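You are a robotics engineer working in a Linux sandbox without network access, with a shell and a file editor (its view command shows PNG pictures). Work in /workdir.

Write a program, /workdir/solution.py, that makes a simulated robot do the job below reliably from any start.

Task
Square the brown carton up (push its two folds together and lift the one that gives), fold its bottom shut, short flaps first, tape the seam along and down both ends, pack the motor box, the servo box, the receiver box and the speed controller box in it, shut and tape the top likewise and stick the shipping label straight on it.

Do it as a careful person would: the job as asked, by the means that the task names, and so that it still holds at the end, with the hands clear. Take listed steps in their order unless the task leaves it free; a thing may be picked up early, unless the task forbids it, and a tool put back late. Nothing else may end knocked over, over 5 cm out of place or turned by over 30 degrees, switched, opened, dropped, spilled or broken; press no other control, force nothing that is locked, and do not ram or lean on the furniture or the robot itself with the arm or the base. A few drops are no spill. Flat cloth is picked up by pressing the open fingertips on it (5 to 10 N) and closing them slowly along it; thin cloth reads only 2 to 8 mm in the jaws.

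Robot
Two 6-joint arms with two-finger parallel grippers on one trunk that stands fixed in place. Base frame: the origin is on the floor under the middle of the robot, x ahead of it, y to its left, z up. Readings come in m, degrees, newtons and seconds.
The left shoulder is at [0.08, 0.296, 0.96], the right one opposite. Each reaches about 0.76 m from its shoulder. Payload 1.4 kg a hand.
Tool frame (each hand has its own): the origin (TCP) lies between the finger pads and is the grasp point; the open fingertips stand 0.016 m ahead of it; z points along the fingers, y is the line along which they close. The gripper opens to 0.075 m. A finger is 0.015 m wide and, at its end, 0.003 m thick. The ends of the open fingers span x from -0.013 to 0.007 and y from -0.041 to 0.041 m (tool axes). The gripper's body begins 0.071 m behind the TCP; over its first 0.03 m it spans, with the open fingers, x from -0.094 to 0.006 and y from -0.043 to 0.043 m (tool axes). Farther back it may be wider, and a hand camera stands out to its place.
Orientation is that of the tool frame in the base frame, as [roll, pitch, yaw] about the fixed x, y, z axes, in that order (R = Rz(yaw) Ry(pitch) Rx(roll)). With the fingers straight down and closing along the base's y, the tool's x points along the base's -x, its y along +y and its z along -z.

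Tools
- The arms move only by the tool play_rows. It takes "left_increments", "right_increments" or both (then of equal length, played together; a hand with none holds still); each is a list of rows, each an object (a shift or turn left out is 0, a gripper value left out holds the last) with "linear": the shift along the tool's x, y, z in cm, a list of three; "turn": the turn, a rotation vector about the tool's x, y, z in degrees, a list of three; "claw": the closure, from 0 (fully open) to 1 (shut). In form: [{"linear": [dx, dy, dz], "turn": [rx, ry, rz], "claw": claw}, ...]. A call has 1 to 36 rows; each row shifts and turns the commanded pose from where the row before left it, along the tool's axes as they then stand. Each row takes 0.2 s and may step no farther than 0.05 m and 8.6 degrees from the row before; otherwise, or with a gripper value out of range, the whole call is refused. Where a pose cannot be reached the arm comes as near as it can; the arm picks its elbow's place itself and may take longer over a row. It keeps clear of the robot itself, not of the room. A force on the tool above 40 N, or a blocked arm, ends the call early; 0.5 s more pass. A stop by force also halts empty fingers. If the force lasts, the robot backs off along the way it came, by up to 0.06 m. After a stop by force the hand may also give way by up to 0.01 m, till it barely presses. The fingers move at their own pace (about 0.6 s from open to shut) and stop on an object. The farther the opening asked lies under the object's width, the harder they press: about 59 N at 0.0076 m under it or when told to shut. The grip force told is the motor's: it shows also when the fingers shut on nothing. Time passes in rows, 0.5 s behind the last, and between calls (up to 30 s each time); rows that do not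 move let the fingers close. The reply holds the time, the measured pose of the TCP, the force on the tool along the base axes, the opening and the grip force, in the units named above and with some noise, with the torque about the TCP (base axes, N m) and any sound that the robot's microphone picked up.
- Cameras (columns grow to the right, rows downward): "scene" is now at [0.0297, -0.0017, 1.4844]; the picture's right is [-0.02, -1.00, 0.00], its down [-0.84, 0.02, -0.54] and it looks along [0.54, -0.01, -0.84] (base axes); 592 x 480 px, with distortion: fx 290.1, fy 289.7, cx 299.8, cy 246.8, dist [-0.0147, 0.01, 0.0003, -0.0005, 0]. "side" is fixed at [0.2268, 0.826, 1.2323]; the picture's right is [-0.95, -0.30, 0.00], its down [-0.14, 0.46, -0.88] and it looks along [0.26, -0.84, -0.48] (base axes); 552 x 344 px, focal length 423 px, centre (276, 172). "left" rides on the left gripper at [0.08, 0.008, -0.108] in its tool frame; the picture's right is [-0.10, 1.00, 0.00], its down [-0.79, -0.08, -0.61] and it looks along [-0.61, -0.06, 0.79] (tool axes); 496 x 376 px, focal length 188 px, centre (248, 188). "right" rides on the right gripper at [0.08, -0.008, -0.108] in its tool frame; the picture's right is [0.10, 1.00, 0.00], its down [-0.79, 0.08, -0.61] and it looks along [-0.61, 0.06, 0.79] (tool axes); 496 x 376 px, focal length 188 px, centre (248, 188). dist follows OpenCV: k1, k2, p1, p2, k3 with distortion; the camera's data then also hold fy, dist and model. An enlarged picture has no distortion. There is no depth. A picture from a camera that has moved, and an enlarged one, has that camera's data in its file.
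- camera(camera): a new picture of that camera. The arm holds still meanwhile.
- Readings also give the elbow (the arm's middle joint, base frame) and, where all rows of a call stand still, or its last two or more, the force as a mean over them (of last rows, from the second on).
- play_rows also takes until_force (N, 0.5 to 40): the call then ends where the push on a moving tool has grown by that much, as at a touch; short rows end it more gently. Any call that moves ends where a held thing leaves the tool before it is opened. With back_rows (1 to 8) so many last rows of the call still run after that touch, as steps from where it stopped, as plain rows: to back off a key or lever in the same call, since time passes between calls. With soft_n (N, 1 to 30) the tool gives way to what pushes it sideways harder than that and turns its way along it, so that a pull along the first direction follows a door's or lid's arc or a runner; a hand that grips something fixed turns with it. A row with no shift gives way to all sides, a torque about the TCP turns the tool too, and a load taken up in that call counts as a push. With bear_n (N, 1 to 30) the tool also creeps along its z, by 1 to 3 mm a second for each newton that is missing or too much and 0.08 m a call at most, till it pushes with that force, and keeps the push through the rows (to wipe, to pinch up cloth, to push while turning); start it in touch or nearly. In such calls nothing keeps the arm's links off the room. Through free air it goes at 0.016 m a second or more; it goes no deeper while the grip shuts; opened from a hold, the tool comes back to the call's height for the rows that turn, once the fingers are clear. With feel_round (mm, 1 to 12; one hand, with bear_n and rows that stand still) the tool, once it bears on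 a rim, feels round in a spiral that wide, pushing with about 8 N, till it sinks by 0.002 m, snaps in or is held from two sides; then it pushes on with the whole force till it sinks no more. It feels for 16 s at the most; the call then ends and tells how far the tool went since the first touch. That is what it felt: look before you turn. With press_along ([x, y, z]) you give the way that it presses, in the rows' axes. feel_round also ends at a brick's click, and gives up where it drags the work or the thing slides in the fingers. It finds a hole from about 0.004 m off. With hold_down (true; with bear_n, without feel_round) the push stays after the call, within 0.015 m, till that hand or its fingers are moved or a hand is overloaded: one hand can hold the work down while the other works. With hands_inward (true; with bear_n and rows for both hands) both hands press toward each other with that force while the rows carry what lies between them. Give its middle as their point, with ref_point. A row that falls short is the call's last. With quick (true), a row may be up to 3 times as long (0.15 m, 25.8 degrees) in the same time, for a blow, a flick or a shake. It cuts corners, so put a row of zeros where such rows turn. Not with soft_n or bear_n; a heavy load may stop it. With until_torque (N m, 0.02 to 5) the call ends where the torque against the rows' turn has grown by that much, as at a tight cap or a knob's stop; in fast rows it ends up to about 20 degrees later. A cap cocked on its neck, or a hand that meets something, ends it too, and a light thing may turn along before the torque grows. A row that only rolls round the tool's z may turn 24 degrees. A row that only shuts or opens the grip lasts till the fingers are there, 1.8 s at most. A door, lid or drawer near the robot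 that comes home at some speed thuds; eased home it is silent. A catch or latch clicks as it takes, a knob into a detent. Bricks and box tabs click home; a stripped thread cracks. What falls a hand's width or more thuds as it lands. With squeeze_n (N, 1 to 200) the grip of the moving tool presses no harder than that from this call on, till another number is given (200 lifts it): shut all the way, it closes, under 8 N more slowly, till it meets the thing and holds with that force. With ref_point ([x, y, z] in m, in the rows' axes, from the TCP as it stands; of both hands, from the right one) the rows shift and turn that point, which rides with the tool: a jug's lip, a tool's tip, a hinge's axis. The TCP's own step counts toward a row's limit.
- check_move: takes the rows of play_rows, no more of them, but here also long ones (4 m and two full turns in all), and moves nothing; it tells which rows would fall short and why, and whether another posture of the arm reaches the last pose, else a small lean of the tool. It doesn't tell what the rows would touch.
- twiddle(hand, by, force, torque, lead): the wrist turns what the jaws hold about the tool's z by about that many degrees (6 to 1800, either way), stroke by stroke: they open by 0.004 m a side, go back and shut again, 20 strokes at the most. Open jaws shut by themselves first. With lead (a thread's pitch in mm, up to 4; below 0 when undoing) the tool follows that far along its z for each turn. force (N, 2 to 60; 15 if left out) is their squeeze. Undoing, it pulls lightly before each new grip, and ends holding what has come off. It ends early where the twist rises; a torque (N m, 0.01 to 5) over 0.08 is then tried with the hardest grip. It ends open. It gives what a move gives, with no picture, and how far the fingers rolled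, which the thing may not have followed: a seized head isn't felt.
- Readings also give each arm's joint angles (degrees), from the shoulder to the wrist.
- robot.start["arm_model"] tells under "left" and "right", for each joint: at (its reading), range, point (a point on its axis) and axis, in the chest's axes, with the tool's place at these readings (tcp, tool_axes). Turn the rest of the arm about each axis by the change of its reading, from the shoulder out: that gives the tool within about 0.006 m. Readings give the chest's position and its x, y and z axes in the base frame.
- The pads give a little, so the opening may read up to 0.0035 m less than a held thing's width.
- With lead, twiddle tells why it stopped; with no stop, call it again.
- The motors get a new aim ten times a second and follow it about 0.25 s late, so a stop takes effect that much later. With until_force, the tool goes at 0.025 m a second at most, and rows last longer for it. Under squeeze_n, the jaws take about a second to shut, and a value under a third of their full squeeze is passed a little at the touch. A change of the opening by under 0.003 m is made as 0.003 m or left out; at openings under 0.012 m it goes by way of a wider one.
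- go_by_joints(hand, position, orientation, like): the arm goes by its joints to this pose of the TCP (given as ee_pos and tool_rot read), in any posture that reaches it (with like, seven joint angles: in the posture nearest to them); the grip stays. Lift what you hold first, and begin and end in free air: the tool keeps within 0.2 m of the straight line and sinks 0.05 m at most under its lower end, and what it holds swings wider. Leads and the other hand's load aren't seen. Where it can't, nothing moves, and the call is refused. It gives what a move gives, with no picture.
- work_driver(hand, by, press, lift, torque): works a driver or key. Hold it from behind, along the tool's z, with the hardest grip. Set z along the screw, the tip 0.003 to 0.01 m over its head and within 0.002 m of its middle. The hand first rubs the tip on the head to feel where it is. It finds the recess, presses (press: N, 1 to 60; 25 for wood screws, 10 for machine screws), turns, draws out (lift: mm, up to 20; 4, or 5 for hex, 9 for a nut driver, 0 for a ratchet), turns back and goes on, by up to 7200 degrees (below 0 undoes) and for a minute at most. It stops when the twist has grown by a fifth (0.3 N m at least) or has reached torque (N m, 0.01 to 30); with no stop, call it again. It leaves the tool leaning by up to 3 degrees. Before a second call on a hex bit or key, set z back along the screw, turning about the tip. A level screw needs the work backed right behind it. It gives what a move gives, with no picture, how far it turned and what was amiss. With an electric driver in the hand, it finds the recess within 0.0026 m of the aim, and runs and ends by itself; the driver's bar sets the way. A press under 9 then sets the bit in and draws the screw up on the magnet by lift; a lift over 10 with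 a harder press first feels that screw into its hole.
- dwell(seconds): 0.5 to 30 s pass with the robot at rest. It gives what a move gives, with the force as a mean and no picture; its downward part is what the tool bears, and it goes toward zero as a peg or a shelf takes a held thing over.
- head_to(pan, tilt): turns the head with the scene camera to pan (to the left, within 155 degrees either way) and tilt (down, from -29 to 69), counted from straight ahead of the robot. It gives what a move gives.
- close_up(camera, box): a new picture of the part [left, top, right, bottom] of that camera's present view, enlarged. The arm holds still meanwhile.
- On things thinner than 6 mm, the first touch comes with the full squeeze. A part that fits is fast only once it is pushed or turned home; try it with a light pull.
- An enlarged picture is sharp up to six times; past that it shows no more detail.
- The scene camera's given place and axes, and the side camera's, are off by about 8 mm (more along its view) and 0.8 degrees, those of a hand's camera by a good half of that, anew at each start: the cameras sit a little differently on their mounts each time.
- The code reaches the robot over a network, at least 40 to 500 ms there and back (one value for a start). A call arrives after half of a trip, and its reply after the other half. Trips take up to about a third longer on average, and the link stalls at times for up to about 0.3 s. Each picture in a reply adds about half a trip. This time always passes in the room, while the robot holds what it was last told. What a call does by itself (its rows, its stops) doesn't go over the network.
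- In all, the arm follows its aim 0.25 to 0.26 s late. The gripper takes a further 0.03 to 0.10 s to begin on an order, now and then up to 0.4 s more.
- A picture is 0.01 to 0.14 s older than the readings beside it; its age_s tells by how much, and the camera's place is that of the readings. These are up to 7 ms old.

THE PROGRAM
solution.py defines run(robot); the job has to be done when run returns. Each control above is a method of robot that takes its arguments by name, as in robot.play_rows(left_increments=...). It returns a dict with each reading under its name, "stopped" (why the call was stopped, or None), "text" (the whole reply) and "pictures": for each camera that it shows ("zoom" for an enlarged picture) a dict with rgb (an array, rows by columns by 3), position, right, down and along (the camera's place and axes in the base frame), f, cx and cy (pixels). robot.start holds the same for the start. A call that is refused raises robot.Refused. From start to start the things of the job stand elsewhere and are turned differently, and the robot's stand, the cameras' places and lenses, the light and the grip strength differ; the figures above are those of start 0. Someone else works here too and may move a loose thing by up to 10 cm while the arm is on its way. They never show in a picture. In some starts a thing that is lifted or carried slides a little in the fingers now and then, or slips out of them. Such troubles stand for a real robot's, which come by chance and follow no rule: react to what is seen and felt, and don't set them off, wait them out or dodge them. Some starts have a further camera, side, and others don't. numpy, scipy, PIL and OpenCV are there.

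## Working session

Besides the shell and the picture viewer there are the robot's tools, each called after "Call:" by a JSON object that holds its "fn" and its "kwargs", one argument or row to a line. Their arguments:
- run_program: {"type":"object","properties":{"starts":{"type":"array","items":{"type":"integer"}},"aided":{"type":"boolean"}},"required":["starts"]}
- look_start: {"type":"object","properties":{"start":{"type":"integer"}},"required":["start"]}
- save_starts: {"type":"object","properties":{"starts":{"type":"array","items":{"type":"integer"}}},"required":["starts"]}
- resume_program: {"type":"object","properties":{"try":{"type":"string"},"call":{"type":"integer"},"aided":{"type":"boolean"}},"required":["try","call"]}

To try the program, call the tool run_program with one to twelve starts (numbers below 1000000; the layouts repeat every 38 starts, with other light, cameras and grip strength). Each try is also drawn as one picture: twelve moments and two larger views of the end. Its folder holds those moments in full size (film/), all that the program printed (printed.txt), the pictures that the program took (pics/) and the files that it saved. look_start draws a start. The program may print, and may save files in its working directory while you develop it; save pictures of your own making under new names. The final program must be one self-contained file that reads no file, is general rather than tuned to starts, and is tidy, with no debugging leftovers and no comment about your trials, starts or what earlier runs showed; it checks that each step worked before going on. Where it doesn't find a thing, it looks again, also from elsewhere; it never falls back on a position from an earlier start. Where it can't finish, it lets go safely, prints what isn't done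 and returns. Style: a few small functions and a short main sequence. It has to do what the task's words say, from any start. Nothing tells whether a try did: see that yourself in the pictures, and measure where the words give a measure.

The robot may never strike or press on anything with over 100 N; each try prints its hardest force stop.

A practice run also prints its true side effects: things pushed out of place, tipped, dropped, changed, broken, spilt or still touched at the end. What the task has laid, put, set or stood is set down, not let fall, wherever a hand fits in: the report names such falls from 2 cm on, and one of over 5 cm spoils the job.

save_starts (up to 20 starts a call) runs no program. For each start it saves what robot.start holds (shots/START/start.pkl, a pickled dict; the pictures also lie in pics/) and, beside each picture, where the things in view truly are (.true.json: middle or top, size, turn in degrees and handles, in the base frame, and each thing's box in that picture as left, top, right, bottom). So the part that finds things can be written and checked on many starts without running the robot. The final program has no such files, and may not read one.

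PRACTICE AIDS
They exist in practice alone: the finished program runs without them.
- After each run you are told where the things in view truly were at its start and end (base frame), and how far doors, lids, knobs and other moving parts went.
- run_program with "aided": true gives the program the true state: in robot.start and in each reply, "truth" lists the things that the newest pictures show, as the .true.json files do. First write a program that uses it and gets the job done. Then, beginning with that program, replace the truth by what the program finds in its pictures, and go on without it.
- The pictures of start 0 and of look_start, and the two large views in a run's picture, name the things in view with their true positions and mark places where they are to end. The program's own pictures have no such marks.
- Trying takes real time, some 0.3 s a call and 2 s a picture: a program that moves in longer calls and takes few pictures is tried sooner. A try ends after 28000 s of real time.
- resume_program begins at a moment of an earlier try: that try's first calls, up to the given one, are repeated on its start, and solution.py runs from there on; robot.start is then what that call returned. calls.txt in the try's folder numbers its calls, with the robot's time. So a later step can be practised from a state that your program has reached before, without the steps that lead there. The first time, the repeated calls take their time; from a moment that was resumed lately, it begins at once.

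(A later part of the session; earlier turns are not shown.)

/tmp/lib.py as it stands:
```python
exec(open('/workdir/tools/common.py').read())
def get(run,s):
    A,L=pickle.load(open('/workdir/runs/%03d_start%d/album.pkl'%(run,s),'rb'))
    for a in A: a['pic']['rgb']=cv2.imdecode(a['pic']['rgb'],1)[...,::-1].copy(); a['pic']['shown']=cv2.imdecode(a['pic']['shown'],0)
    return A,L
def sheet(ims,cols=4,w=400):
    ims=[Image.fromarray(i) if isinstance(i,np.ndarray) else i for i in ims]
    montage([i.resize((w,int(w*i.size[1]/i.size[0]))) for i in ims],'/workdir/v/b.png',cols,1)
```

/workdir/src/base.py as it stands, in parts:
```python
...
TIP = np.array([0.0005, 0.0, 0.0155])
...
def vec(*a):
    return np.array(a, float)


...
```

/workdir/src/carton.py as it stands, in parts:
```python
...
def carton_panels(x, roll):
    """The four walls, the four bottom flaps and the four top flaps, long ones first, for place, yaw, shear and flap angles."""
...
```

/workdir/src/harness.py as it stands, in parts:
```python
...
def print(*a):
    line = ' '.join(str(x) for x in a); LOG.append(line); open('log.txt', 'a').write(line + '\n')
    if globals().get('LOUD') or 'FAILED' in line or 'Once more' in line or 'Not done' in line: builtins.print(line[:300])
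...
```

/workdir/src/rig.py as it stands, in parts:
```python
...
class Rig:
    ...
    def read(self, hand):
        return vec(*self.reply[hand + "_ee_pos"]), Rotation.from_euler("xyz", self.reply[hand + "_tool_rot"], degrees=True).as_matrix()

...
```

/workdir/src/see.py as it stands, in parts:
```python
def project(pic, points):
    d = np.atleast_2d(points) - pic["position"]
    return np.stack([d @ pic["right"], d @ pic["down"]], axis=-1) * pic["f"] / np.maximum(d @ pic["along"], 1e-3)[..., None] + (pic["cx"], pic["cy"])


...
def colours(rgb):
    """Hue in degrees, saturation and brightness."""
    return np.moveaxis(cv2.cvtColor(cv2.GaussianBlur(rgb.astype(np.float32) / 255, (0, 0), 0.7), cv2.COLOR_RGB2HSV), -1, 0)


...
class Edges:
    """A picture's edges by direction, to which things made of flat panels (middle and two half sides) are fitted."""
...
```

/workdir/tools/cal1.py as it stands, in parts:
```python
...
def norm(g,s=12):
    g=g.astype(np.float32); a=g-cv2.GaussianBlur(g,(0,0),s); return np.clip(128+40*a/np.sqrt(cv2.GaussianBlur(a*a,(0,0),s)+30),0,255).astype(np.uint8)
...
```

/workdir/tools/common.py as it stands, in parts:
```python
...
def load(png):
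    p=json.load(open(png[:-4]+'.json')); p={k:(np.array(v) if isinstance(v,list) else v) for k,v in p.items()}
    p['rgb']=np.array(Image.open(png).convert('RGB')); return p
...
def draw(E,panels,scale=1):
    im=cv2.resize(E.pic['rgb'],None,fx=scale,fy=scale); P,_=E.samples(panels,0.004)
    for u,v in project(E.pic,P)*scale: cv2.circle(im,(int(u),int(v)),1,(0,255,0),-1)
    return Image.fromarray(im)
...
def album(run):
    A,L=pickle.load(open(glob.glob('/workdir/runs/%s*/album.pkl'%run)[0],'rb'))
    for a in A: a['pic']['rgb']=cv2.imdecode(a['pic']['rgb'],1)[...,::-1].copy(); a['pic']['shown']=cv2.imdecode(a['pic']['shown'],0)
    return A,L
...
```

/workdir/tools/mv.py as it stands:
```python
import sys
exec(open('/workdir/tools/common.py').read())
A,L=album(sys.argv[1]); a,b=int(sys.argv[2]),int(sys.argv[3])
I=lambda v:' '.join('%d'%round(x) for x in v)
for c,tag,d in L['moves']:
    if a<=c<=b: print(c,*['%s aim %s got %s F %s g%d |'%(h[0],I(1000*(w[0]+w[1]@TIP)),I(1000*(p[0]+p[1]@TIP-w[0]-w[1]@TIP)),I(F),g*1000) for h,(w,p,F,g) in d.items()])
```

View /workdir/v/b.png

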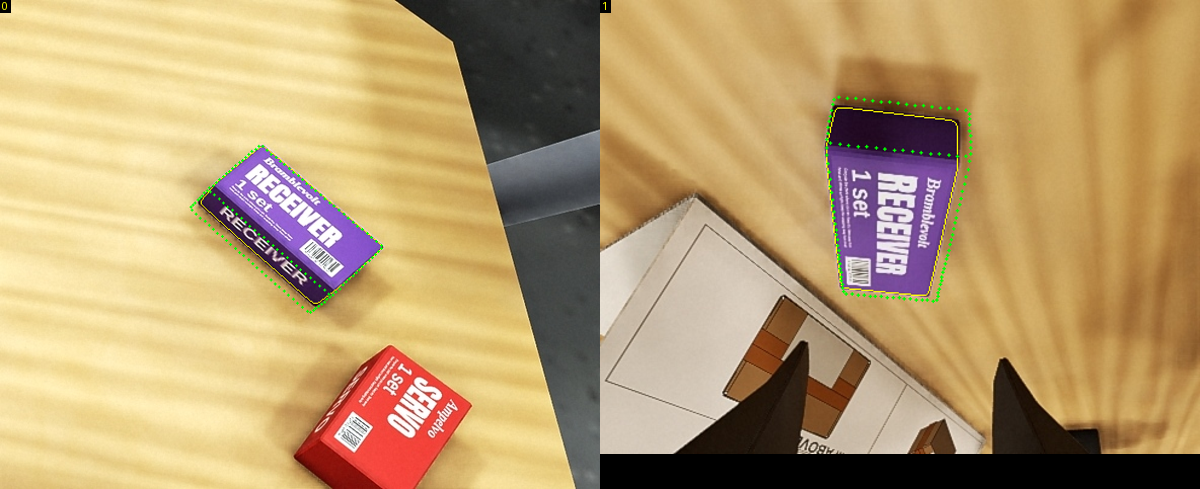

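```bash
cd /workdir; cat > /tmp/a.py <<'E'
exec(open('/tmp/lib.py').read())
import collections
C=collections.defaultdict(collections.Counter)
for i in range(38):
    for f in glob.glob('/workdir/shots/%d/pics/*.true.json'%i):
        d=json.load(open(f)); d=d if isinstance(d,list) else d.get('things',d)
        for t in d:
            if 'box' in t['name']: C[t['name']][tuple(t.get('size',()))]+=1
for k,v in C.items(): print(k,dict(v))
A,L=get(100,6); print([a for a in A if a['call']==198][0]['truth']['receiver box'])
A,L=get(100,3); print([a for a in A if a['call']==714][0]['truth']['receiver box'])
E
python3 /tmp/a.py; cat runs/100_start6/printed.txt | tail -5 | cut -c1-200
```

```text
motor box {(0.056, 0.052, 0.038): 152}
servo box {(0.075, 0.045, 0.03): 152}
receiver box {(0.08, 0.048, 0.024): 152}
speed controller box {(0.09, 0.05, 0.028): 152}
{'name': 'receiver box', 'centre': [0.479, -0.401, 0.732], 'size': [0.08, 0.048, 0.024], 'yaw': -135.0, 'tilt': 0, 'foot_top_z': [0.72, 0.744]}
{'name': 'receiver box', 'centre': [0.608, -0.124, 0.732], 'size': [0.08, 0.048, 0.024], 'yaw': 57.0, 'tilt': 0, 'foot_top_z': [0.72, 0.744]}
Once more, since the receiver box has been moved.
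Once more, since the receiver box has been moved.
Once more, since the receiver box has been moved.
Once more, since the receiver box has been moved.
FAILED in clear_table call 278 File "solution.py", line 1911, in run | File "solution.py", line 1120, in clear_table | File "solution.py", line 944, in persist | raise Trouble(what) | <run_path>.Troub
```

```bash
cd /workdir; echo == 7; grep -vE "carton r" runs/100_start7/log.txt | tail -8 | cut -c1-110; echo == 1; sed -n '/== 2/,$p' runs/100_start1/log.txt | cut -c1-130 | head -30; echo == 10; sed -n '/== 8/,$p' runs/100_start10/log.txt | grep -v "roller (-0.1[24]" | cut -c1-120 | head -60
```

```text
== 7
   #284 note motor box [ 0.5592 -0.3926  0.739 ] [-6.  2.  0.] 2
   #288 note motor box [ 0.5592 -0.3926  0.739 ] [-6.  2.  0.] 2
   #305 note receiver box [ 0.336 -0.35   0.732] [  0.  -6. -59.] 1
   #307 note motor box [ 0.5592 -0.3926  0.739 ] [-6.  2.  0.] 2
   #311 note motor box [ 0.5592 -0.3926  0.739 ] [-6.  2.  0.] 2
   #328 note receiver box [ 0.336 -0.35   0.732] [ -1.  -5. -60.] 0
   #330 note motor box [ 0.5592 -0.3926  0.739 ] [-6.  2.  0.] 2
FAILED in clear_table call 333 File "solution.py", line 1911, in run | File "solution.py", line 1120, in clear
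== 1
== 2 clear_table done: call 268, clock 493, cpu 30
== 3 lay_straight done: call 276, clock 532, cpu 4
   #277 carton r0 431 24 92 2 |  s0.16 err 0 1 0 0 ?
   #278 carton r0 431 24 92 2 |  s0.16 err 0 1 0 0 ?
   #297 carton r0 428 87 93 92 |  s0.15 err -1 2 0 0 ?
== 4 square_up done: call 297, clock 610, cpu 8
   #298 carton r0 428 87 94 92 |  s0.15 err -1 2 0 1 ?
   #306 carton r0 420 79 92 78 |  s0.16 err -1 2 0 1 ?
   #314 carton r0 414 77 90 78 |  s0.14 err -1 0 0 0 ?
   #322 carton r0 410 77 90 78 |  s0.15 err 0 0 0 0 ?
FAILED in stand_up call 322 File "solution.py", line 1315, in stand_up | File "solution.py", line 1311, in roll_to | File "solutio
== 10
== 8 fold_long_flaps done: call 265, clock 646, cpu 18
   #266 carton r90 422 84 38 92 |  s0.17 err 0 2 1 1 ?
   #268 carton r90 422 84 38 92 |  s0.16 err 0 2 1 1 ?
   #269 carton r90 422 84 37 92 | 54 51 s0.16 err 0 2 1 0 ?
   #272 handle -1 7 0 ('err', '3 2 0', -1.1)
   #278 gun in hand 63 -19 8
   #282 gun in hand 63 -19 8
   #282 carton r90 426 77 36 92 |  s0.11 err 1 2 1 0 0 flaps 89 90 90 90 ? ? ? 1
   #287 tape_seam heard: rip
   #287 roller (-0.116, -0.04, -8, 5) at -113 1 -39 al -8 shift 0 2 gap 22
   #288 tape_seam heard: rip
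   #288 roller (-0.092, 0.024, -6) at -83 -1 25 al -7 shift 7 2 gap 22
   #289 roller (-0.088, 0.012, -6, 0, 2) at -80 -1 11 al -6 shift 7 3 gap 22
   #290 tape_seam heard: rip
   #290 roller (-0.085, 0.012, -6, 0, 8) at -78 -4 9 al -6 shift 7 6 gap 22
   #291 tape_seam heard: rip
   #291 roller (-0.063, 0.012, -2, 0, 8) at -59 0 8 al -2 shift 7 6 gap 22
   #293 tape_seam heard: rip, rip
   #293 roller (-0.005, 0.012, 8, 0, 8) at -4 -2 8 al 9 shift 7 8 gap 22
   #294 tape_seam heard: rip, rip
   #294 roller (0.055, 0.012, 25, 0, 8) at 62 1 7 al 25 shift 7 7 gap 22
   #295 gun in hand 67 -24 6
   #295 carton r90 425 79 36 92 |  s0.09 err 0 2 1 0 0 flaps 90 90 90 90 ? 2 ? ?
   #298 tape_seam heard: rip
   #298 roller (0.085, 0.012, 52, 0, 2) at 101 7 7 al 50 shift 7 2 gap 22
   #299 tape_seam heard: rip
   #299 roller (0.112, -0.016823909606150857, 55) at 103 -4 6 al 60 shift 7 5 gap 22
   #300 roller (0.11800000000000001, -0.016823909606150857, 55) at 105 -3 5 al 61 shift 7 7 gap 22
   #301 roller (0.12400000000000001, -0.016823909606150857, 55) at 110 -1 6 al 60 shift 7 8 gap 22
   #302 roller (0.13, -0.016823909606150857, 55) at 134 4 -13 al 55 shift 7 5 gap 22
   #304 roller (0.12, -0.03, 55, -3) at 131 1 -30 al 55 shift 14 4 gap 22
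   #305 tape_seam heard: rip
   #305 roller (0.12, -0.061, 55, -5) at 129 -2 -58 al 56 shift 14 6 gap 22
   #306 roller (0.12, -0.061, 45, -5) at 128 -1 -60 al 47 shift 14 6 gap 22
   #307 tape_seam heard: snap
   #307 roller (0.12, -0.061, 35, -5) at 130 1 -60 al 36 shift 14 6 gap 22
   #308 roller (0.145, -0.055, 38) at 163 5 -54 al 37 shift 14 2 gap 22
   #316 note tape gun [0.3406 0.488  0.749 ] [-144.  371. -311.] 64
   #318 carton r90 435 85 36 92 |  s0.11 err 0 2 1 0 ?
   #319 bare 2 of 15
   #320 carton r90 435 85 36 92 |  s0.11 err 0 2 1 0 ?
   #321 carton r90 435 85 36 92 | 84 60 s0.15 err 0 2 1 0 ?
   #324 handle -1 6 0 ('err', '2 2 0', -1.1)
   #330 gun in hand 64 -19 9
   #334 gun in hand 64 -19 8
   #334 carton r90 435 85 36 92 |  s0.08 err 0 2 1 0 0 flaps 90 90 90 90 ? ? ? 1
   #338 tape_seam heard: rip
   #338 roller (-0.116, -0.04, -8, 5) at -107 -1 -39 al -9 shift 0 3 gap 22
   #339 tape_seam heard: rip
   #339 roller (-0.092, 0.024, -6) at -78 2 26 al -6 shift 13 2 gap 22
   #340 tape_seam heard: rip
   #340 roller (-0.088, 0.012, -6, 0, 2) at -76 -3 12 al -6 shift 13 4 gap 22
   #341 roller (-0.085, 0.012, -6, 0, 8) at -74 -3 9 al -6 shift 13 6 gap 22
   #342 tape_seam heard: rip
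   #342 roller (-0.063, 0.012, -2, 0, 8) at -56 0 9 al -1 shift 13 6 gap 22
   #344 tape_seam heard: rip, rip
   #344 roller (-0.005, 0.012, 8, 0, 8) at 0 -2 8 al 9 shift 13 7 gap 22
   #345 tape_seam heard: rip, rip
   #345 roller (0.055, 0.012, 25, 0, 8) at 66 2 8 al 25 shift 13 5 gap 22
   #346 gun in hand 68 -25 7
```

```bash
cd /workdir; grep -h "bare" runs/100_start*/log.txt | tr '\n' ';'; cat > /tmp/a.py <<'E'
exec(open('/tmp/lib.py').read())
ims=[]
for s in (10,3,0,4,32):
    A,L=get(100,s)
    taped=False
    for a in A:
        if 'line' in a and a['tag']=='tape_seam':
            pic=a['pic']; im=pic['rgb'].copy(); sat=colours(pic['rgb'])[1]
            uv=project(pic,np.array(a['line']))
            if len(a['line'])>3 and np.median(sat[uv[:,1].astype(int),uv[:,0].astype(int)])<0.62: continue
            for u,v in uv: cv2.circle(im,(int(u),int(v)),2,(0,255,0),-1)
            cv2.putText(im,'%d #%d'%(s,a['call']),(20,30),0,0.8,(0,255,255),2)
            ims.append(im)
print(len(ims)); sheet(ims[:12],4,450)
E
python3 /tmp/a.py
```

```text
   #319 bare 2 of 15;   #362 bare 4 of 15;   #419 bare 3 of 15;   #466 bare 3 of 15;10
```

View /workdir/v/b.png

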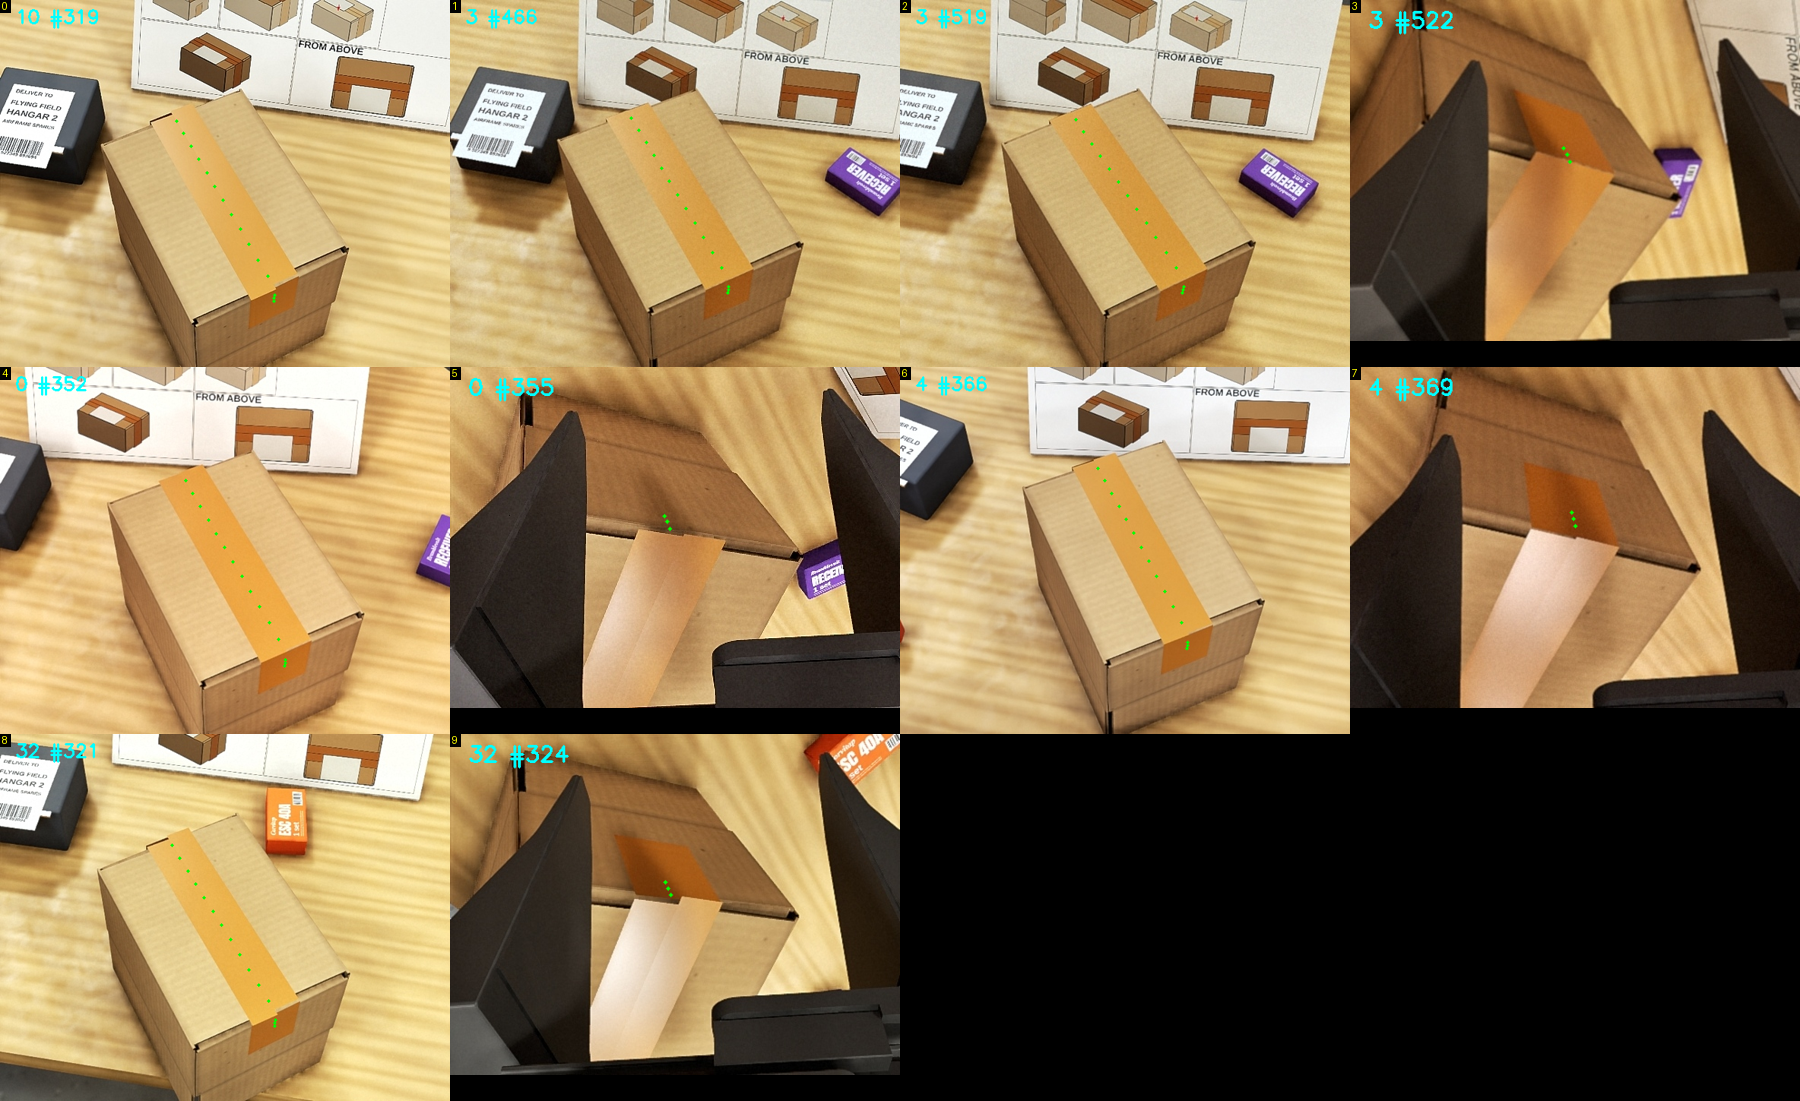

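```bash
cd /workdir; sed -n '/== 8/,/== 9/p' runs/100_start0/log.txt | grep -v "roller (-0.1[24]" | cut -c1-120 | tail -32; for s in 0 3 4 32 10; do grep "gun in hand" runs/100_start$s/log.txt | awk '{printf "%s %s,%s,%s; ", $1,$5,$6,$7}'; echo; done
```

```text
   #314 carton r90 433 70 35 90 |  s0.13 err -1 0 1 0 0 flaps 90 90 90 90 ? ? ? 0
   #319 tape_seam heard: rip
   #319 roller (-0.116, -0.04, -8, 5) at -114 0 -41 al -9 shift 0 0 gap 22
   #320 tape_seam heard: rip
   #320 roller (-0.092, 0.024, -6) at -83 0 24 al -7 shift 6 1 gap 22
   #321 tape_seam heard: rip
   #321 roller (-0.088, 0.012, -6, 0, 2) at -81 3 13 al -6 shift 6 -2 gap 22
   #322 roller (-0.085, 0.012, -6, 0, 8) at -82 -1 11 al -6 shift 6 -1 gap 22
   #323 tape_seam heard: rip
   #323 roller (-0.063, 0.012, -2, 0, 8) at -64 -1 11 al -1 shift 6 0 gap 22
   #325 tape_seam heard: rip, rip
   #325 roller (-0.005, 0.012, 8, 0, 8) at -7 -1 10 al 9 shift 6 0 gap 22
   #326 tape_seam heard: rip, rip
   #326 roller (0.055, 0.012, 25, 0, 8) at 56 -3 9 al 26 shift 6 2 gap 22
   #327 gun in hand 67 -20 6
   #327 carton r90 431 72 35 90 |  s0.11 err -1 -1 1 0 0 flaps 90 90 90 90 ? 3 ? ?
   #330 roller (0.085, 0.012, 52, 0, 2) at 93 4 9 al 51 shift 6 0 gap 22
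   #331 tape_seam heard: rip
   #331 roller (0.112, -0.014986507332269229, 55) at 98 -4 7 al 60 shift 6 3 gap 22
   #332 roller (0.11800000000000001, -0.014986507332269229, 55) at 102 -4 7 al 60 shift 6 5 gap 22
   #333 roller (0.12400000000000001, -0.014986507332269229, 55) at 108 -1 7 al 60 shift 6 6 gap 22
   #334 roller (0.13, -0.014986507332269229, 55) at 114 0 7 al 60 shift 6 6 gap 22
   #335 roller (0.136, -0.014986507332269229, 55) at 141 4 -16 al 54 shift 6 3 gap 22
   #337 roller (0.12, -0.03, 55, -3) at 133 -2 -29 al 56 shift 21 4 gap 22
   #338 roller (0.12, -0.061, 55, -5) at 131 -1 -56 al 57 shift 21 5 gap 22
   #339 roller (0.12, -0.061, 45, -5) at 130 0 -59 al 47 shift 21 5 gap 22
   #340 tape_seam heard: snap
   #340 roller (0.12, -0.061, 35, -5) at 131 1 -60 al 37 shift 21 4 gap 22
   #341 roller (0.145, -0.055, 38) at 169 5 -56 al 37 shift 21 1 gap 22
   #349 note tape gun [0.338  0.4795 0.749 ] [-151.  368. -311.] 63
   #351 carton r90 442 77 36 90 |  s0.13 err -1 -1 1 0 ?
== 9 tape_seam done: call 355, clock 841, cpu 16
#310 67,-21,9; #314 67,-21,10; #327 67,-20,6; 
#427 62,-19,11; #431 62,-19,11; #444 69,-24,7; 
#327 69,-19,11; #330 68,-19,10; #343 66,-20,5; 
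#238 65,-21,10; #242 64,-21,11; #281 63,-21,10; #285 64,-21,12; #298 71,-29,13; 
#278 63,-19,8; #282 63,-19,8; #295 67,-24,6; #330 64,-19,9; #334 64,-19,8; #346 68,-25,7; #381 63,-19,8; #385 62,-19,8; #397 67,-24,7; 
```

```bash
cd /workdir; cat > /tmp/a.py <<'E'
exec(open('/tmp/lib.py').read())
A,L=get(100,0); ims=[]
for a in A:
    if a['call']==352: ims.append(a['pic']['rgb'][60:220,150:350])
    if a['call']==355: ims.append(a['pic']['rgb'][100:260,150:350])
    if 360<a['call']<400 and a['camera']=='scene' and len(ims)<6: ims.append(a['pic']['rgb']); print(a['call'],a['tag'])
sheet(ims,3,560)
E
python3 /tmp/a.py; python3 tools/mv.py 100_start0 328 342 | cut -c1-140
```

```text
366 turn_upright
367 turn_upright
370 turn_upright
375 turn_upright
328 r aim 350 15 910 got -2 0 -2 F 0 1 3 g75 |
329 r aim 344 10 859 got 14 9 17 F -10 -5 20 g75 |
330 l aim 638 190 1062 got -3 -2 2 F -7 -1 -2 g21 |
331 l aim 662 211 1030 got -7 -4 8 F -10 -2 -1 g21 |
332 l aim 669 212 1030 got -9 -4 7 F -14 -4 -1 g21 |
333 l aim 675 214 1030 got -9 -4 7 F -9 -2 0 g21 |
334 l aim 681 216 1030 got -9 -5 7 F -11 -3 -2 g21 |
335 l aim 686 220 1030 got -3 -1 1 F -15 -3 -6 g21 |
336 r aim 353 21 865 got 13 3 11 F -5 -5 7 g75 |
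337 l aim 673 217 1014 got 5 4 -2 F 8 1 -3 g21 |
338 l aim 667 212 983 got 11 6 1 F 9 3 -3 g21 |
339 l aim 642 195 1005 got 14 8 -1 F 16 5 -6 g21 |
340 l aim 614 176 1022 got 18 11 1 F 11 5 -1 g21 |
341 l aim 664 207 1027 got 0 -1 1 F -8 -3 -5 g21 |
342 r aim 341 9 940 got -1 0 -4 F 1 0 -2 g75 |
```

View /workdir/v/b.png

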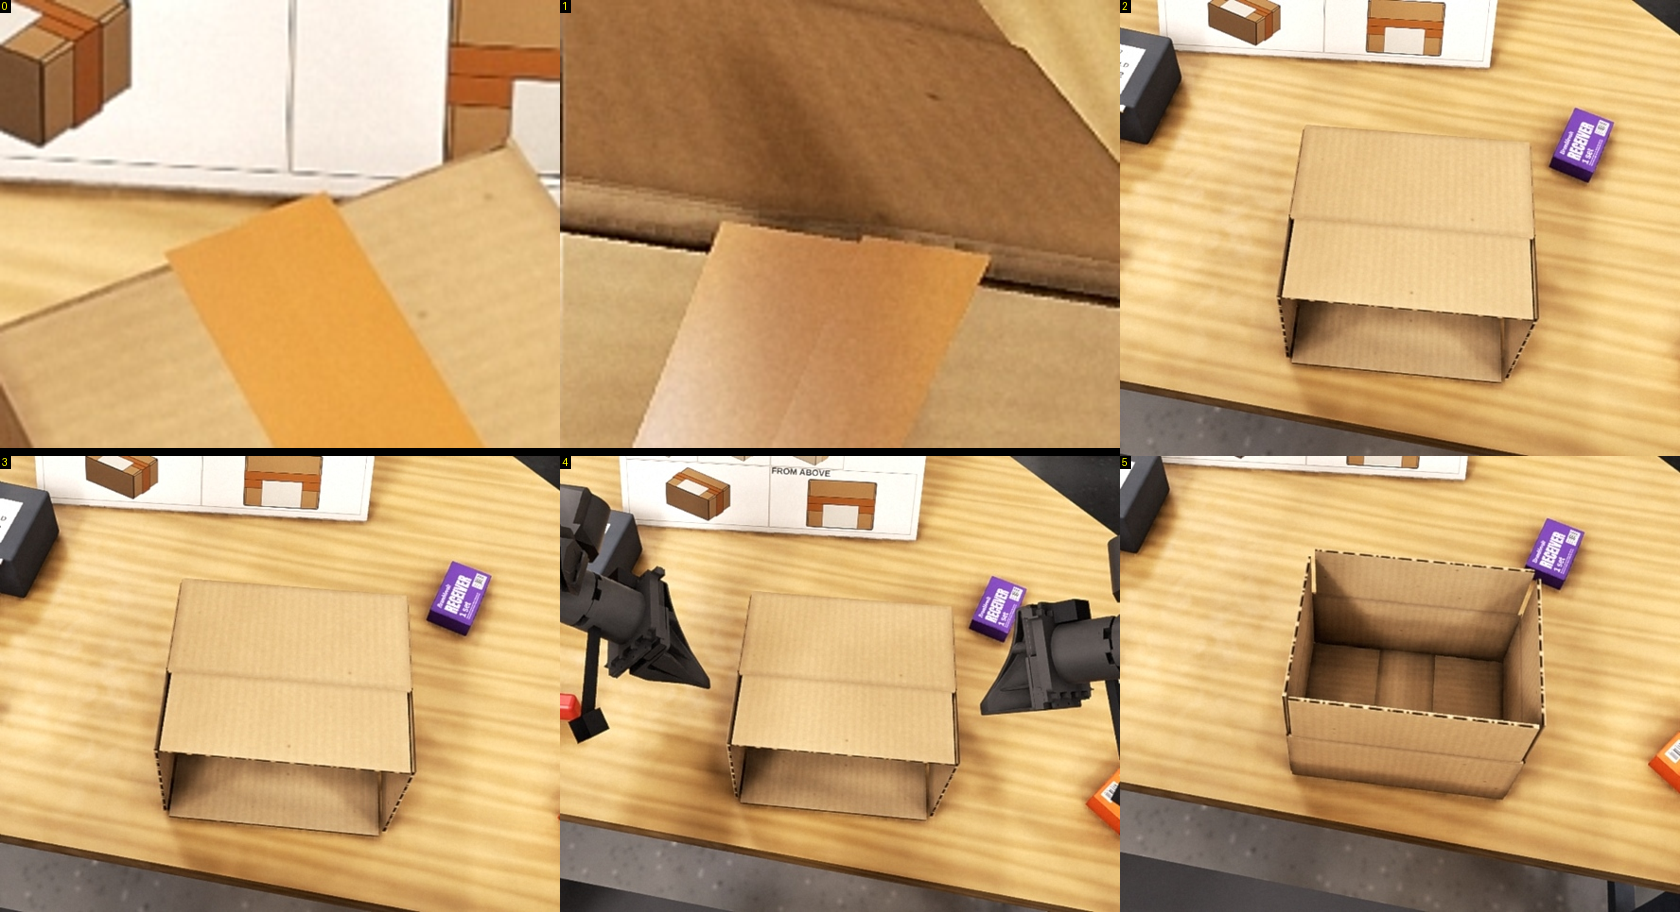

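```bash
cd /workdir; python3 tools/mv.py 100_start1 298 322 | cut -c1-150; python3 - <<'E'
import re
for s in (0,3,4,10,32):
    L=open('/workdir/runs/100_start%d/log.txt'%s).read().split('\n')
    i=[k for k,l in enumerate(L) if l.startswith('== 4')][0]
    print(s,L[i+1].strip()[:40],'|',L[i+2].strip()[:40],'|',L[i+3].strip()[:40])
E
cat > /tmp/a.py <<'E'
exec(open('/tmp/lib.py').read())
A,L=get(100,1); ims=[a['pic']['rgb'] for a in A if a['call'] in (298,301,306,309,314,317)]
print([(a['call']) for a in A if a['call']>297]); sheet(ims,3,500)
E
python3 /tmp/a.py
```

```text
299 r aim 400 -60 831 got 2 0 2 F 0 1 0 g0 |
300 l aim 382 229 830 got -1 -1 1 F 1 1 1 g0 |
302 l aim 380 172 863 got 0 6 -6 F 2 3 -2 g0 | r aim 392 -27 864 got 2 -5 -4 F 2 0 -4 g0 |
303 l aim 448 168 894 got 0 2 0 F -1 -2 -2 g0 | r aim 448 -108 894 got 0 0 -1 F 0 0 -1 g0 |
304 l aim 82 546 1004 got 2 0 2 F 1 4 1 g0 |
305 r aim 82 -546 1004 got 3 -2 0 F 1 -5 2 g0 |
307 r aim 387 -67 830 got 1 -1 1 F 1 0 0 g0 |
308 l aim 379 222 831 got -2 2 2 F -1 1 2 g0 |
310 l aim 376 168 863 got -1 5 -5 F 0 1 -2 g0 | r aim 384 -33 864 got 0 -4 -4 F 0 0 -2 g0 |
311 l aim 448 168 894 got 0 2 -2 F -1 -1 -2 g0 | r aim 448 -108 894 got 0 -1 -1 F 2 0 -2 g0 |
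312 l aim 82 546 1004 got 3 1 1 F 1 0 -2 g0 |
313 r aim 82 -546 1004 got 2 -2 -3 F 0 -3 2 g0 |
315 r aim 376 -67 830 got 1 0 -2 F -2 0 2 g0 |
316 l aim 378 222 830 got 1 3 0 F 0 0 2 g0 |
318 l aim 374 167 863 got 1 5 -5 F 0 2 -2 g0 | r aim 377 -33 865 got 1 -3 -4 F -1 0 -3 g0 |
319 l aim 448 168 894 got 1 2 -2 F 3 -1 -1 g0 | r aim 448 -108 894 got 0 -1 -2 F 2 1 -1 g0 |
320 l aim 82 546 1004 got -2 0 2 F 1 0 -1 g0 |
321 r aim 82 -546 1004 got 2 -3 -3 F 0 -1 -2 g0 |
0 #234 carton r0 360 129 94 86 |  s0.15 er | #242 carton r90 423 28 90 88 |  s0.14 er | #243 carton r90 423 30 90 90 |  s0.14 er
3 #344 carton r0 381 106 89 84 |  s0.11 er | #352 carton r0 366 -1 92 100 |  s0.00 er | #353 carton r90 474 32 92 88 |  s0.11 er
4 #244 carton r0 419 90 91 86 |  s0.16 err | #252 carton r0 368 -19 89 84 |  s0.02 er | #253 carton r90 464 36 98 84 |  s0.15 er
10 #203 carton r0 386 88 91 86 |  s0.12 | #211 carton r90 402 29 95 88 |  s0.14 er | #212 carton r90 402 29 95 88 |  s0.14 er
32 #163 carton r0 426 121 92 94 |  s0.13 er | #171 carton r90 439 29 91 92 |  s0.11 er | #172 carton r90 439 28 91 92 |  s0.10 er
[298, 301, 306, 309, 314, 317, 322]
```

View /workdir/v/b.png

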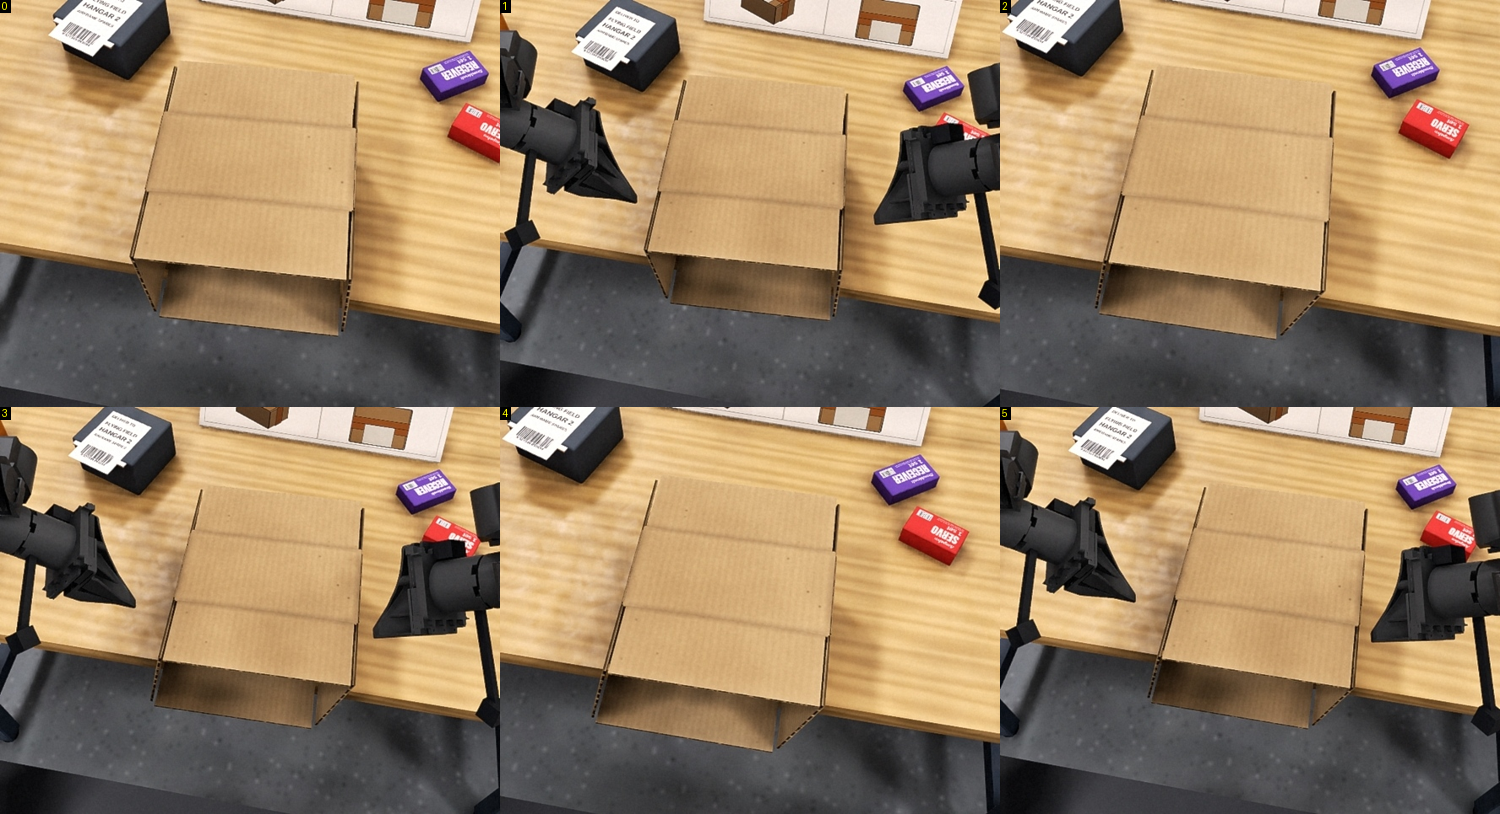

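```bash
cd /workdir; cat > /tmp/a.py <<'E'
exec(open('/workdir/tools/common.py').read())
for d in sorted(glob.glob('/workdir/runs/09[01]_start*')+glob.glob('/workdir/runs/100_start*')+glob.glob('/workdir/runs/08[0-9]_start*')):
    try: A,L=pickle.load(open(d+'/album.pkl','rb'))
    except Exception: continue
    out=[]
    for c,tag,m in L.get('moves',[]):
        if tag=='stand_up' and len(m)==2:
            tips={h:m[h][1][0]+m[h][1][1]@TIP for h in m}; aims={h:m[h][0][0]+m[h][0][1]@TIP for h in m}
            da=np.linalg.norm(aims['left']-aims['right'])
            if da<0.22: out.append('%d/%d F%d,%d z%d'%(1000*np.linalg.norm(tips['left']-tips['right']),1000*da,m['left'][2][1],m['right'][2][1],1000*tips['left'][2]))
    if out: print(d[14:],' | '.join(out))
E
python3 /tmp/a.py; grep -n "def main\|print" tools/mv.py | head -5
```

```text
090_start15 216/176 F11,-7 z818
090_start22 213/174 F12,-12 z819
090_start32 214/176 F11,-12 z819
090_start9 214/178 F9,-7 z818 | 206/181 F7,-7 z818 | 213/177 F11,-11 z820
100_start0 218/199 F6,-5 z853
100_start1 210/200 F3,0 z857 | 210/200 F1,0 z857 | 208/200 F1,0 z858
100_start10 218/200 F6,-3 z856
100_start3 219/199 F6,-4 z854 | 218/198 F3,-3 z874
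100_start32 217/199 F4,-3 z857
100_start4 218/200 F6,-2 z855 | 216/198 F5,-5 z873
6:    if a<=c<=b: print(c,*['%s aim %s got %s F %s g%d |'%(h[0],I(1000*(w[0]+w[1]@TIP)),I(1000*(p[0]+p[1]@TIP-w[0]-w[1]@TIP)),I(F),g*1000) for h,(w,p,F,g) in d.items()])
```

```bash
cd /workdir; for s in 0 4 32 3; do echo == $s; sed -n '/== 11/,/== 12/p' runs/100_start$s/log.txt | grep -v FAILED | cut -c1-120 | head -9; done; python3 tools/mv.py 100_start0 398 412 | cut -c1-140
cat > /tmp/a.py <<'E'
exec(open('/tmp/lib.py').read())
ims=[]
for s in (0,4,32):
    A,L=get(100,s); B=[a for a in A if a['tag']=='spread_long_flaps']
    ims+=[B[1]['pic']['rgb'], draw(Edges(B[-1]['pic'],vec(0.4,0,0.8)),carton_panels(B[-1]['fit'],270))]
sheet(ims[0::2]+ims[1::2],3,520)
E
python3 /tmp/a.py
```

```text
== 0
== 11 spread_short_flaps done: call 394, clock 1015, cpu 13
   #395 carton r270 378 -5 91 92 | -6 3 s0.17 err -1 -4 0 0 ?
   #406 carton r270 374 -5 89 90 | -12 -6 s0.17 err -2 -1 0 0 ?
   #415 carton r270 367 -8 87 90 | -18 -6 s0.16 err -4 -1 0 -1 ?
   #424 carton r270 360 -11 85 90 | -18 -6 s0.16 err -3 -1 0 -1 ?
== 4
== 11 spread_short_flaps done: call 400, clock 1047, cpu 11
   #401 carton r270 373 -1 92 90 | -6 6 s0.16 err -1 -4 0 -1 ?
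   #412 carton r270 369 -1 92 90 | -15 -6 s0.18 err 1 -4 0 0 ?
   #423 carton r270 365 -2 92 90 | -18 -6 s0.17 err 0 -4 0 0 ?
   #434 carton r270 360 -4 91 90 | -21 -6 s0.17 err 0 -4 0 0 ?
== 32
== 11 spread_short_flaps done: call 367, clock 1063, cpu 27
   #368 carton r270 407 0 92 92 | -6 6 s0.15 err 1 3 0 -1 ?
   #379 carton r270 404 1 93 92 | -12 -6 s0.16 err 1 3 0 0 ?
   #390 carton r270 403 2 93 92 | -15 -6 s0.16 err 1 4 0 0 ?
   #401 carton r270 399 3 94 92 | -15 -6 s0.16 err 1 3 0 0 ?
== 3
== 11 spread_short_flaps done: call 557, clock 1330, cpu 25
   #558 carton r270 378 -2 91 90 | 0 3 s0.15 err 2 -1 0 0 ?
   #569 carton r270 376 -3 91 90 | -12 -6 s0.15 err 1 0 0 0 ?
   #580 carton r270 374 -1 91 90 | -12 -9 s0.14 err 2 0 0 0 ?
== 12 spread_long_flaps done: call 580, clock 1426, cpu 14
398 l aim 433 -9 933 got 0 0 0 F -6 4 -3 g0 |
400 l aim 492 -8 868 got -17 -4 0 F -9 4 4 g0 | r aim 265 -2 868 got 18 6 5 F 6 0 5 g0 |
402 l aim 440 -9 933 got 0 -1 -2 F 0 2 -4 g0 | r aim 316 -1 933 got -2 -1 -4 F -2 -1 -3 g0 |
403 l aim 82 546 1004 got -1 0 -1 F 1 0 -2 g0 |
405 r aim 82 -546 1004 got -2 -1 -3 F 1 4 -4 g0 |
407 r aim 319 1 933 got -3 0 -3 F -5 -3 -1 g0 |
408 l aim 429 -11 933 got 0 0 -1 F 3 -2 1 g0 |
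410 l aim 487 -12 868 got -12 -2 0 F -9 4 6 g0 | r aim 260 1 868 got 16 5 3 F 7 -1 4 g0 |
412 l aim 436 -11 933 got 0 -1 -3 F -1 2 -2 g0 | r aim 312 1 933 got -3 -1 -4 F -1 0 -4 g0 |
```

View /workdir/v/b.png

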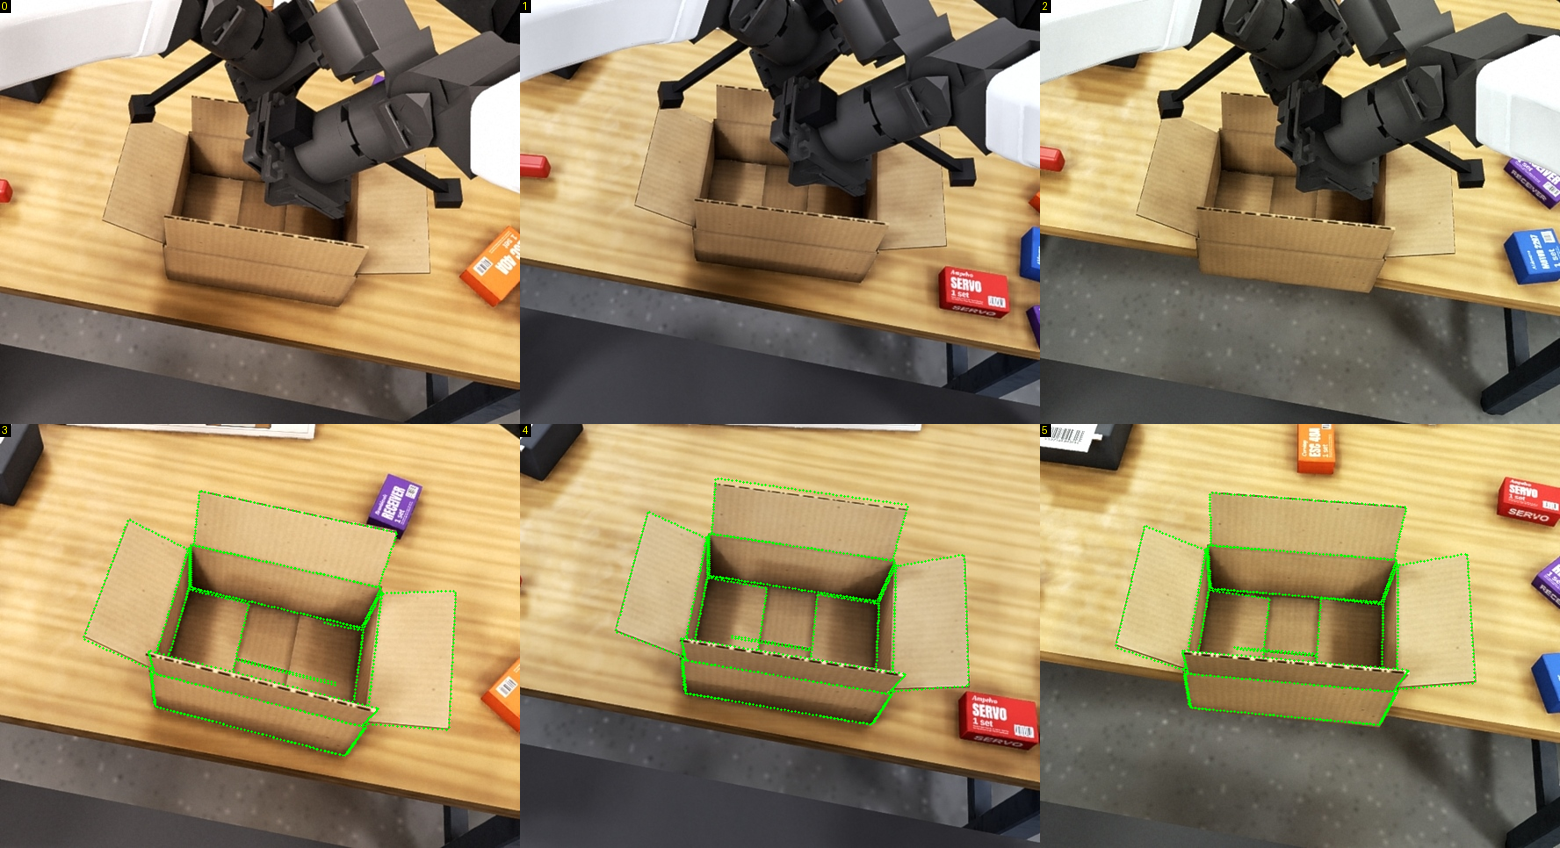

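```bash
cd /workdir; grep -n -B3 -A2 "cannot reach" runs/100_start32/log.txt runs/100_start10/log.txt | cut -c1-170; python3 tools/mv.py 100_start32 200 243 | tail -12 | cut -c1-140; cat tools/sub.py
```

```text
runs/100_start32/log.txt-36-   #248 roller (-0.088, 0.012, -6, 0, 2) at -78 2 16 al -6 shift 7 1 gap 22
runs/100_start32/log.txt-37-   #249 roller (-0.085, 0.012, -6, 0, 8) at -75 0 13 al -6 shift 7 2 gap 22
runs/100_start32/log.txt-38-   #250 roller (-0.063, 0.012, -2, 0, 8) at -56 0 13 al -2 shift 7 2 gap 22
runs/100_start32/log.txt:39:Once more, since the right hand cannot reach [ 0.54 -0.01  1.04].
runs/100_start32/log.txt-40-   #261 carton r90 437 50 37 90 |  s0.10 err 3 3 1 0 ?
runs/100_start32/log.txt-41-   #263 carton r90 437 50 37 90 |  s0.10 err 3 4 1 0 ?
--
runs/100_start10/log.txt-85-   #346 gun in hand 68 -25 7
runs/100_start10/log.txt-86-   #346 carton r90 438 93 34 92 |  s0.08 err 0 2 1 0 0 flaps 90 90 90 90 ? 1 ? ?
runs/100_start10/log.txt-87-   #349 roller (0.085, 0.012, 52, 0, 2) at 107 8 8 al 50 shift 13 0 gap 22
runs/100_start10/log.txt:88:Once more, since the left hand cannot reach [0.67 0.24 1.03].
runs/100_start10/log.txt-89-   #352 tape_seam heard: snap
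runs/100_start10/log.txt-90-   #361 carton r90 439 92 34 92 |  s0.10 err 0 2 1 0 ?
221 l aim 403 103 957 got 2 1 0 F -3 0 -2 g75 | r aim 448 42 977 got 2 0 1 F -2 -2 -1 g0 |
222 l aim 82 546 1004 got 3 2 3 F 0 3 -1 g75 |
224 r aim 82 -546 1004 got 5 -1 3 F 0 -4 2 g0 |
231 l aim 442 403 800 got 1 2 2 F -6 0 0 g60 |
233 l aim 443 405 770 got 2 1 3 F 0 0 2 g60 |
234 l aim 441 404 767 got 1 2 3 F 0 0 2 g60 |
235 l aim 441 404 727 got 2 2 3 F 0 -1 2 g60 |
236 l aim 441 404 727 got 0 3 3 F -1 -1 2 g21 |
237 l aim 443 405 830 got 2 1 -1 F -1 0 -6 g21 |
240 r aim 474 101 989 got 3 0 3 F 4 1 3 g75 |
241 r aim 459 81 863 got 10 19 36 F -2 2 14 g75 |
243 l aim 249 -50 1079 got 2 3 0 F 1 -3 -4 g21 |
def sub(f,a,b):
    f='/workdir/src/%s.py'%f; s=open(f).read(); assert s.count(a)==1,(f,a,s.count(a)); open(f,'w').write(s.replace(a,b))
def redef(f,name,new):
    import re
    f='/workdir/src/%s.py'%f; s=open(f).read()
    m=re.search(r'^def %s\(.*?(?=^\n\n(?:def|class|#|[A-Z]) ?|\Z)'%name,s,re.S|re.M); assert m,name
    s=s[:m.start()]+(new.strip('\n')+'\n' if new else '')+s[m.end()+(0 if new else 2):]; open(f,'w').write(s)
def add(f,new):
    open('/workdir/src/%s.py'%f,'a').write('\n\n'+new.strip('\n')+'\n')
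```

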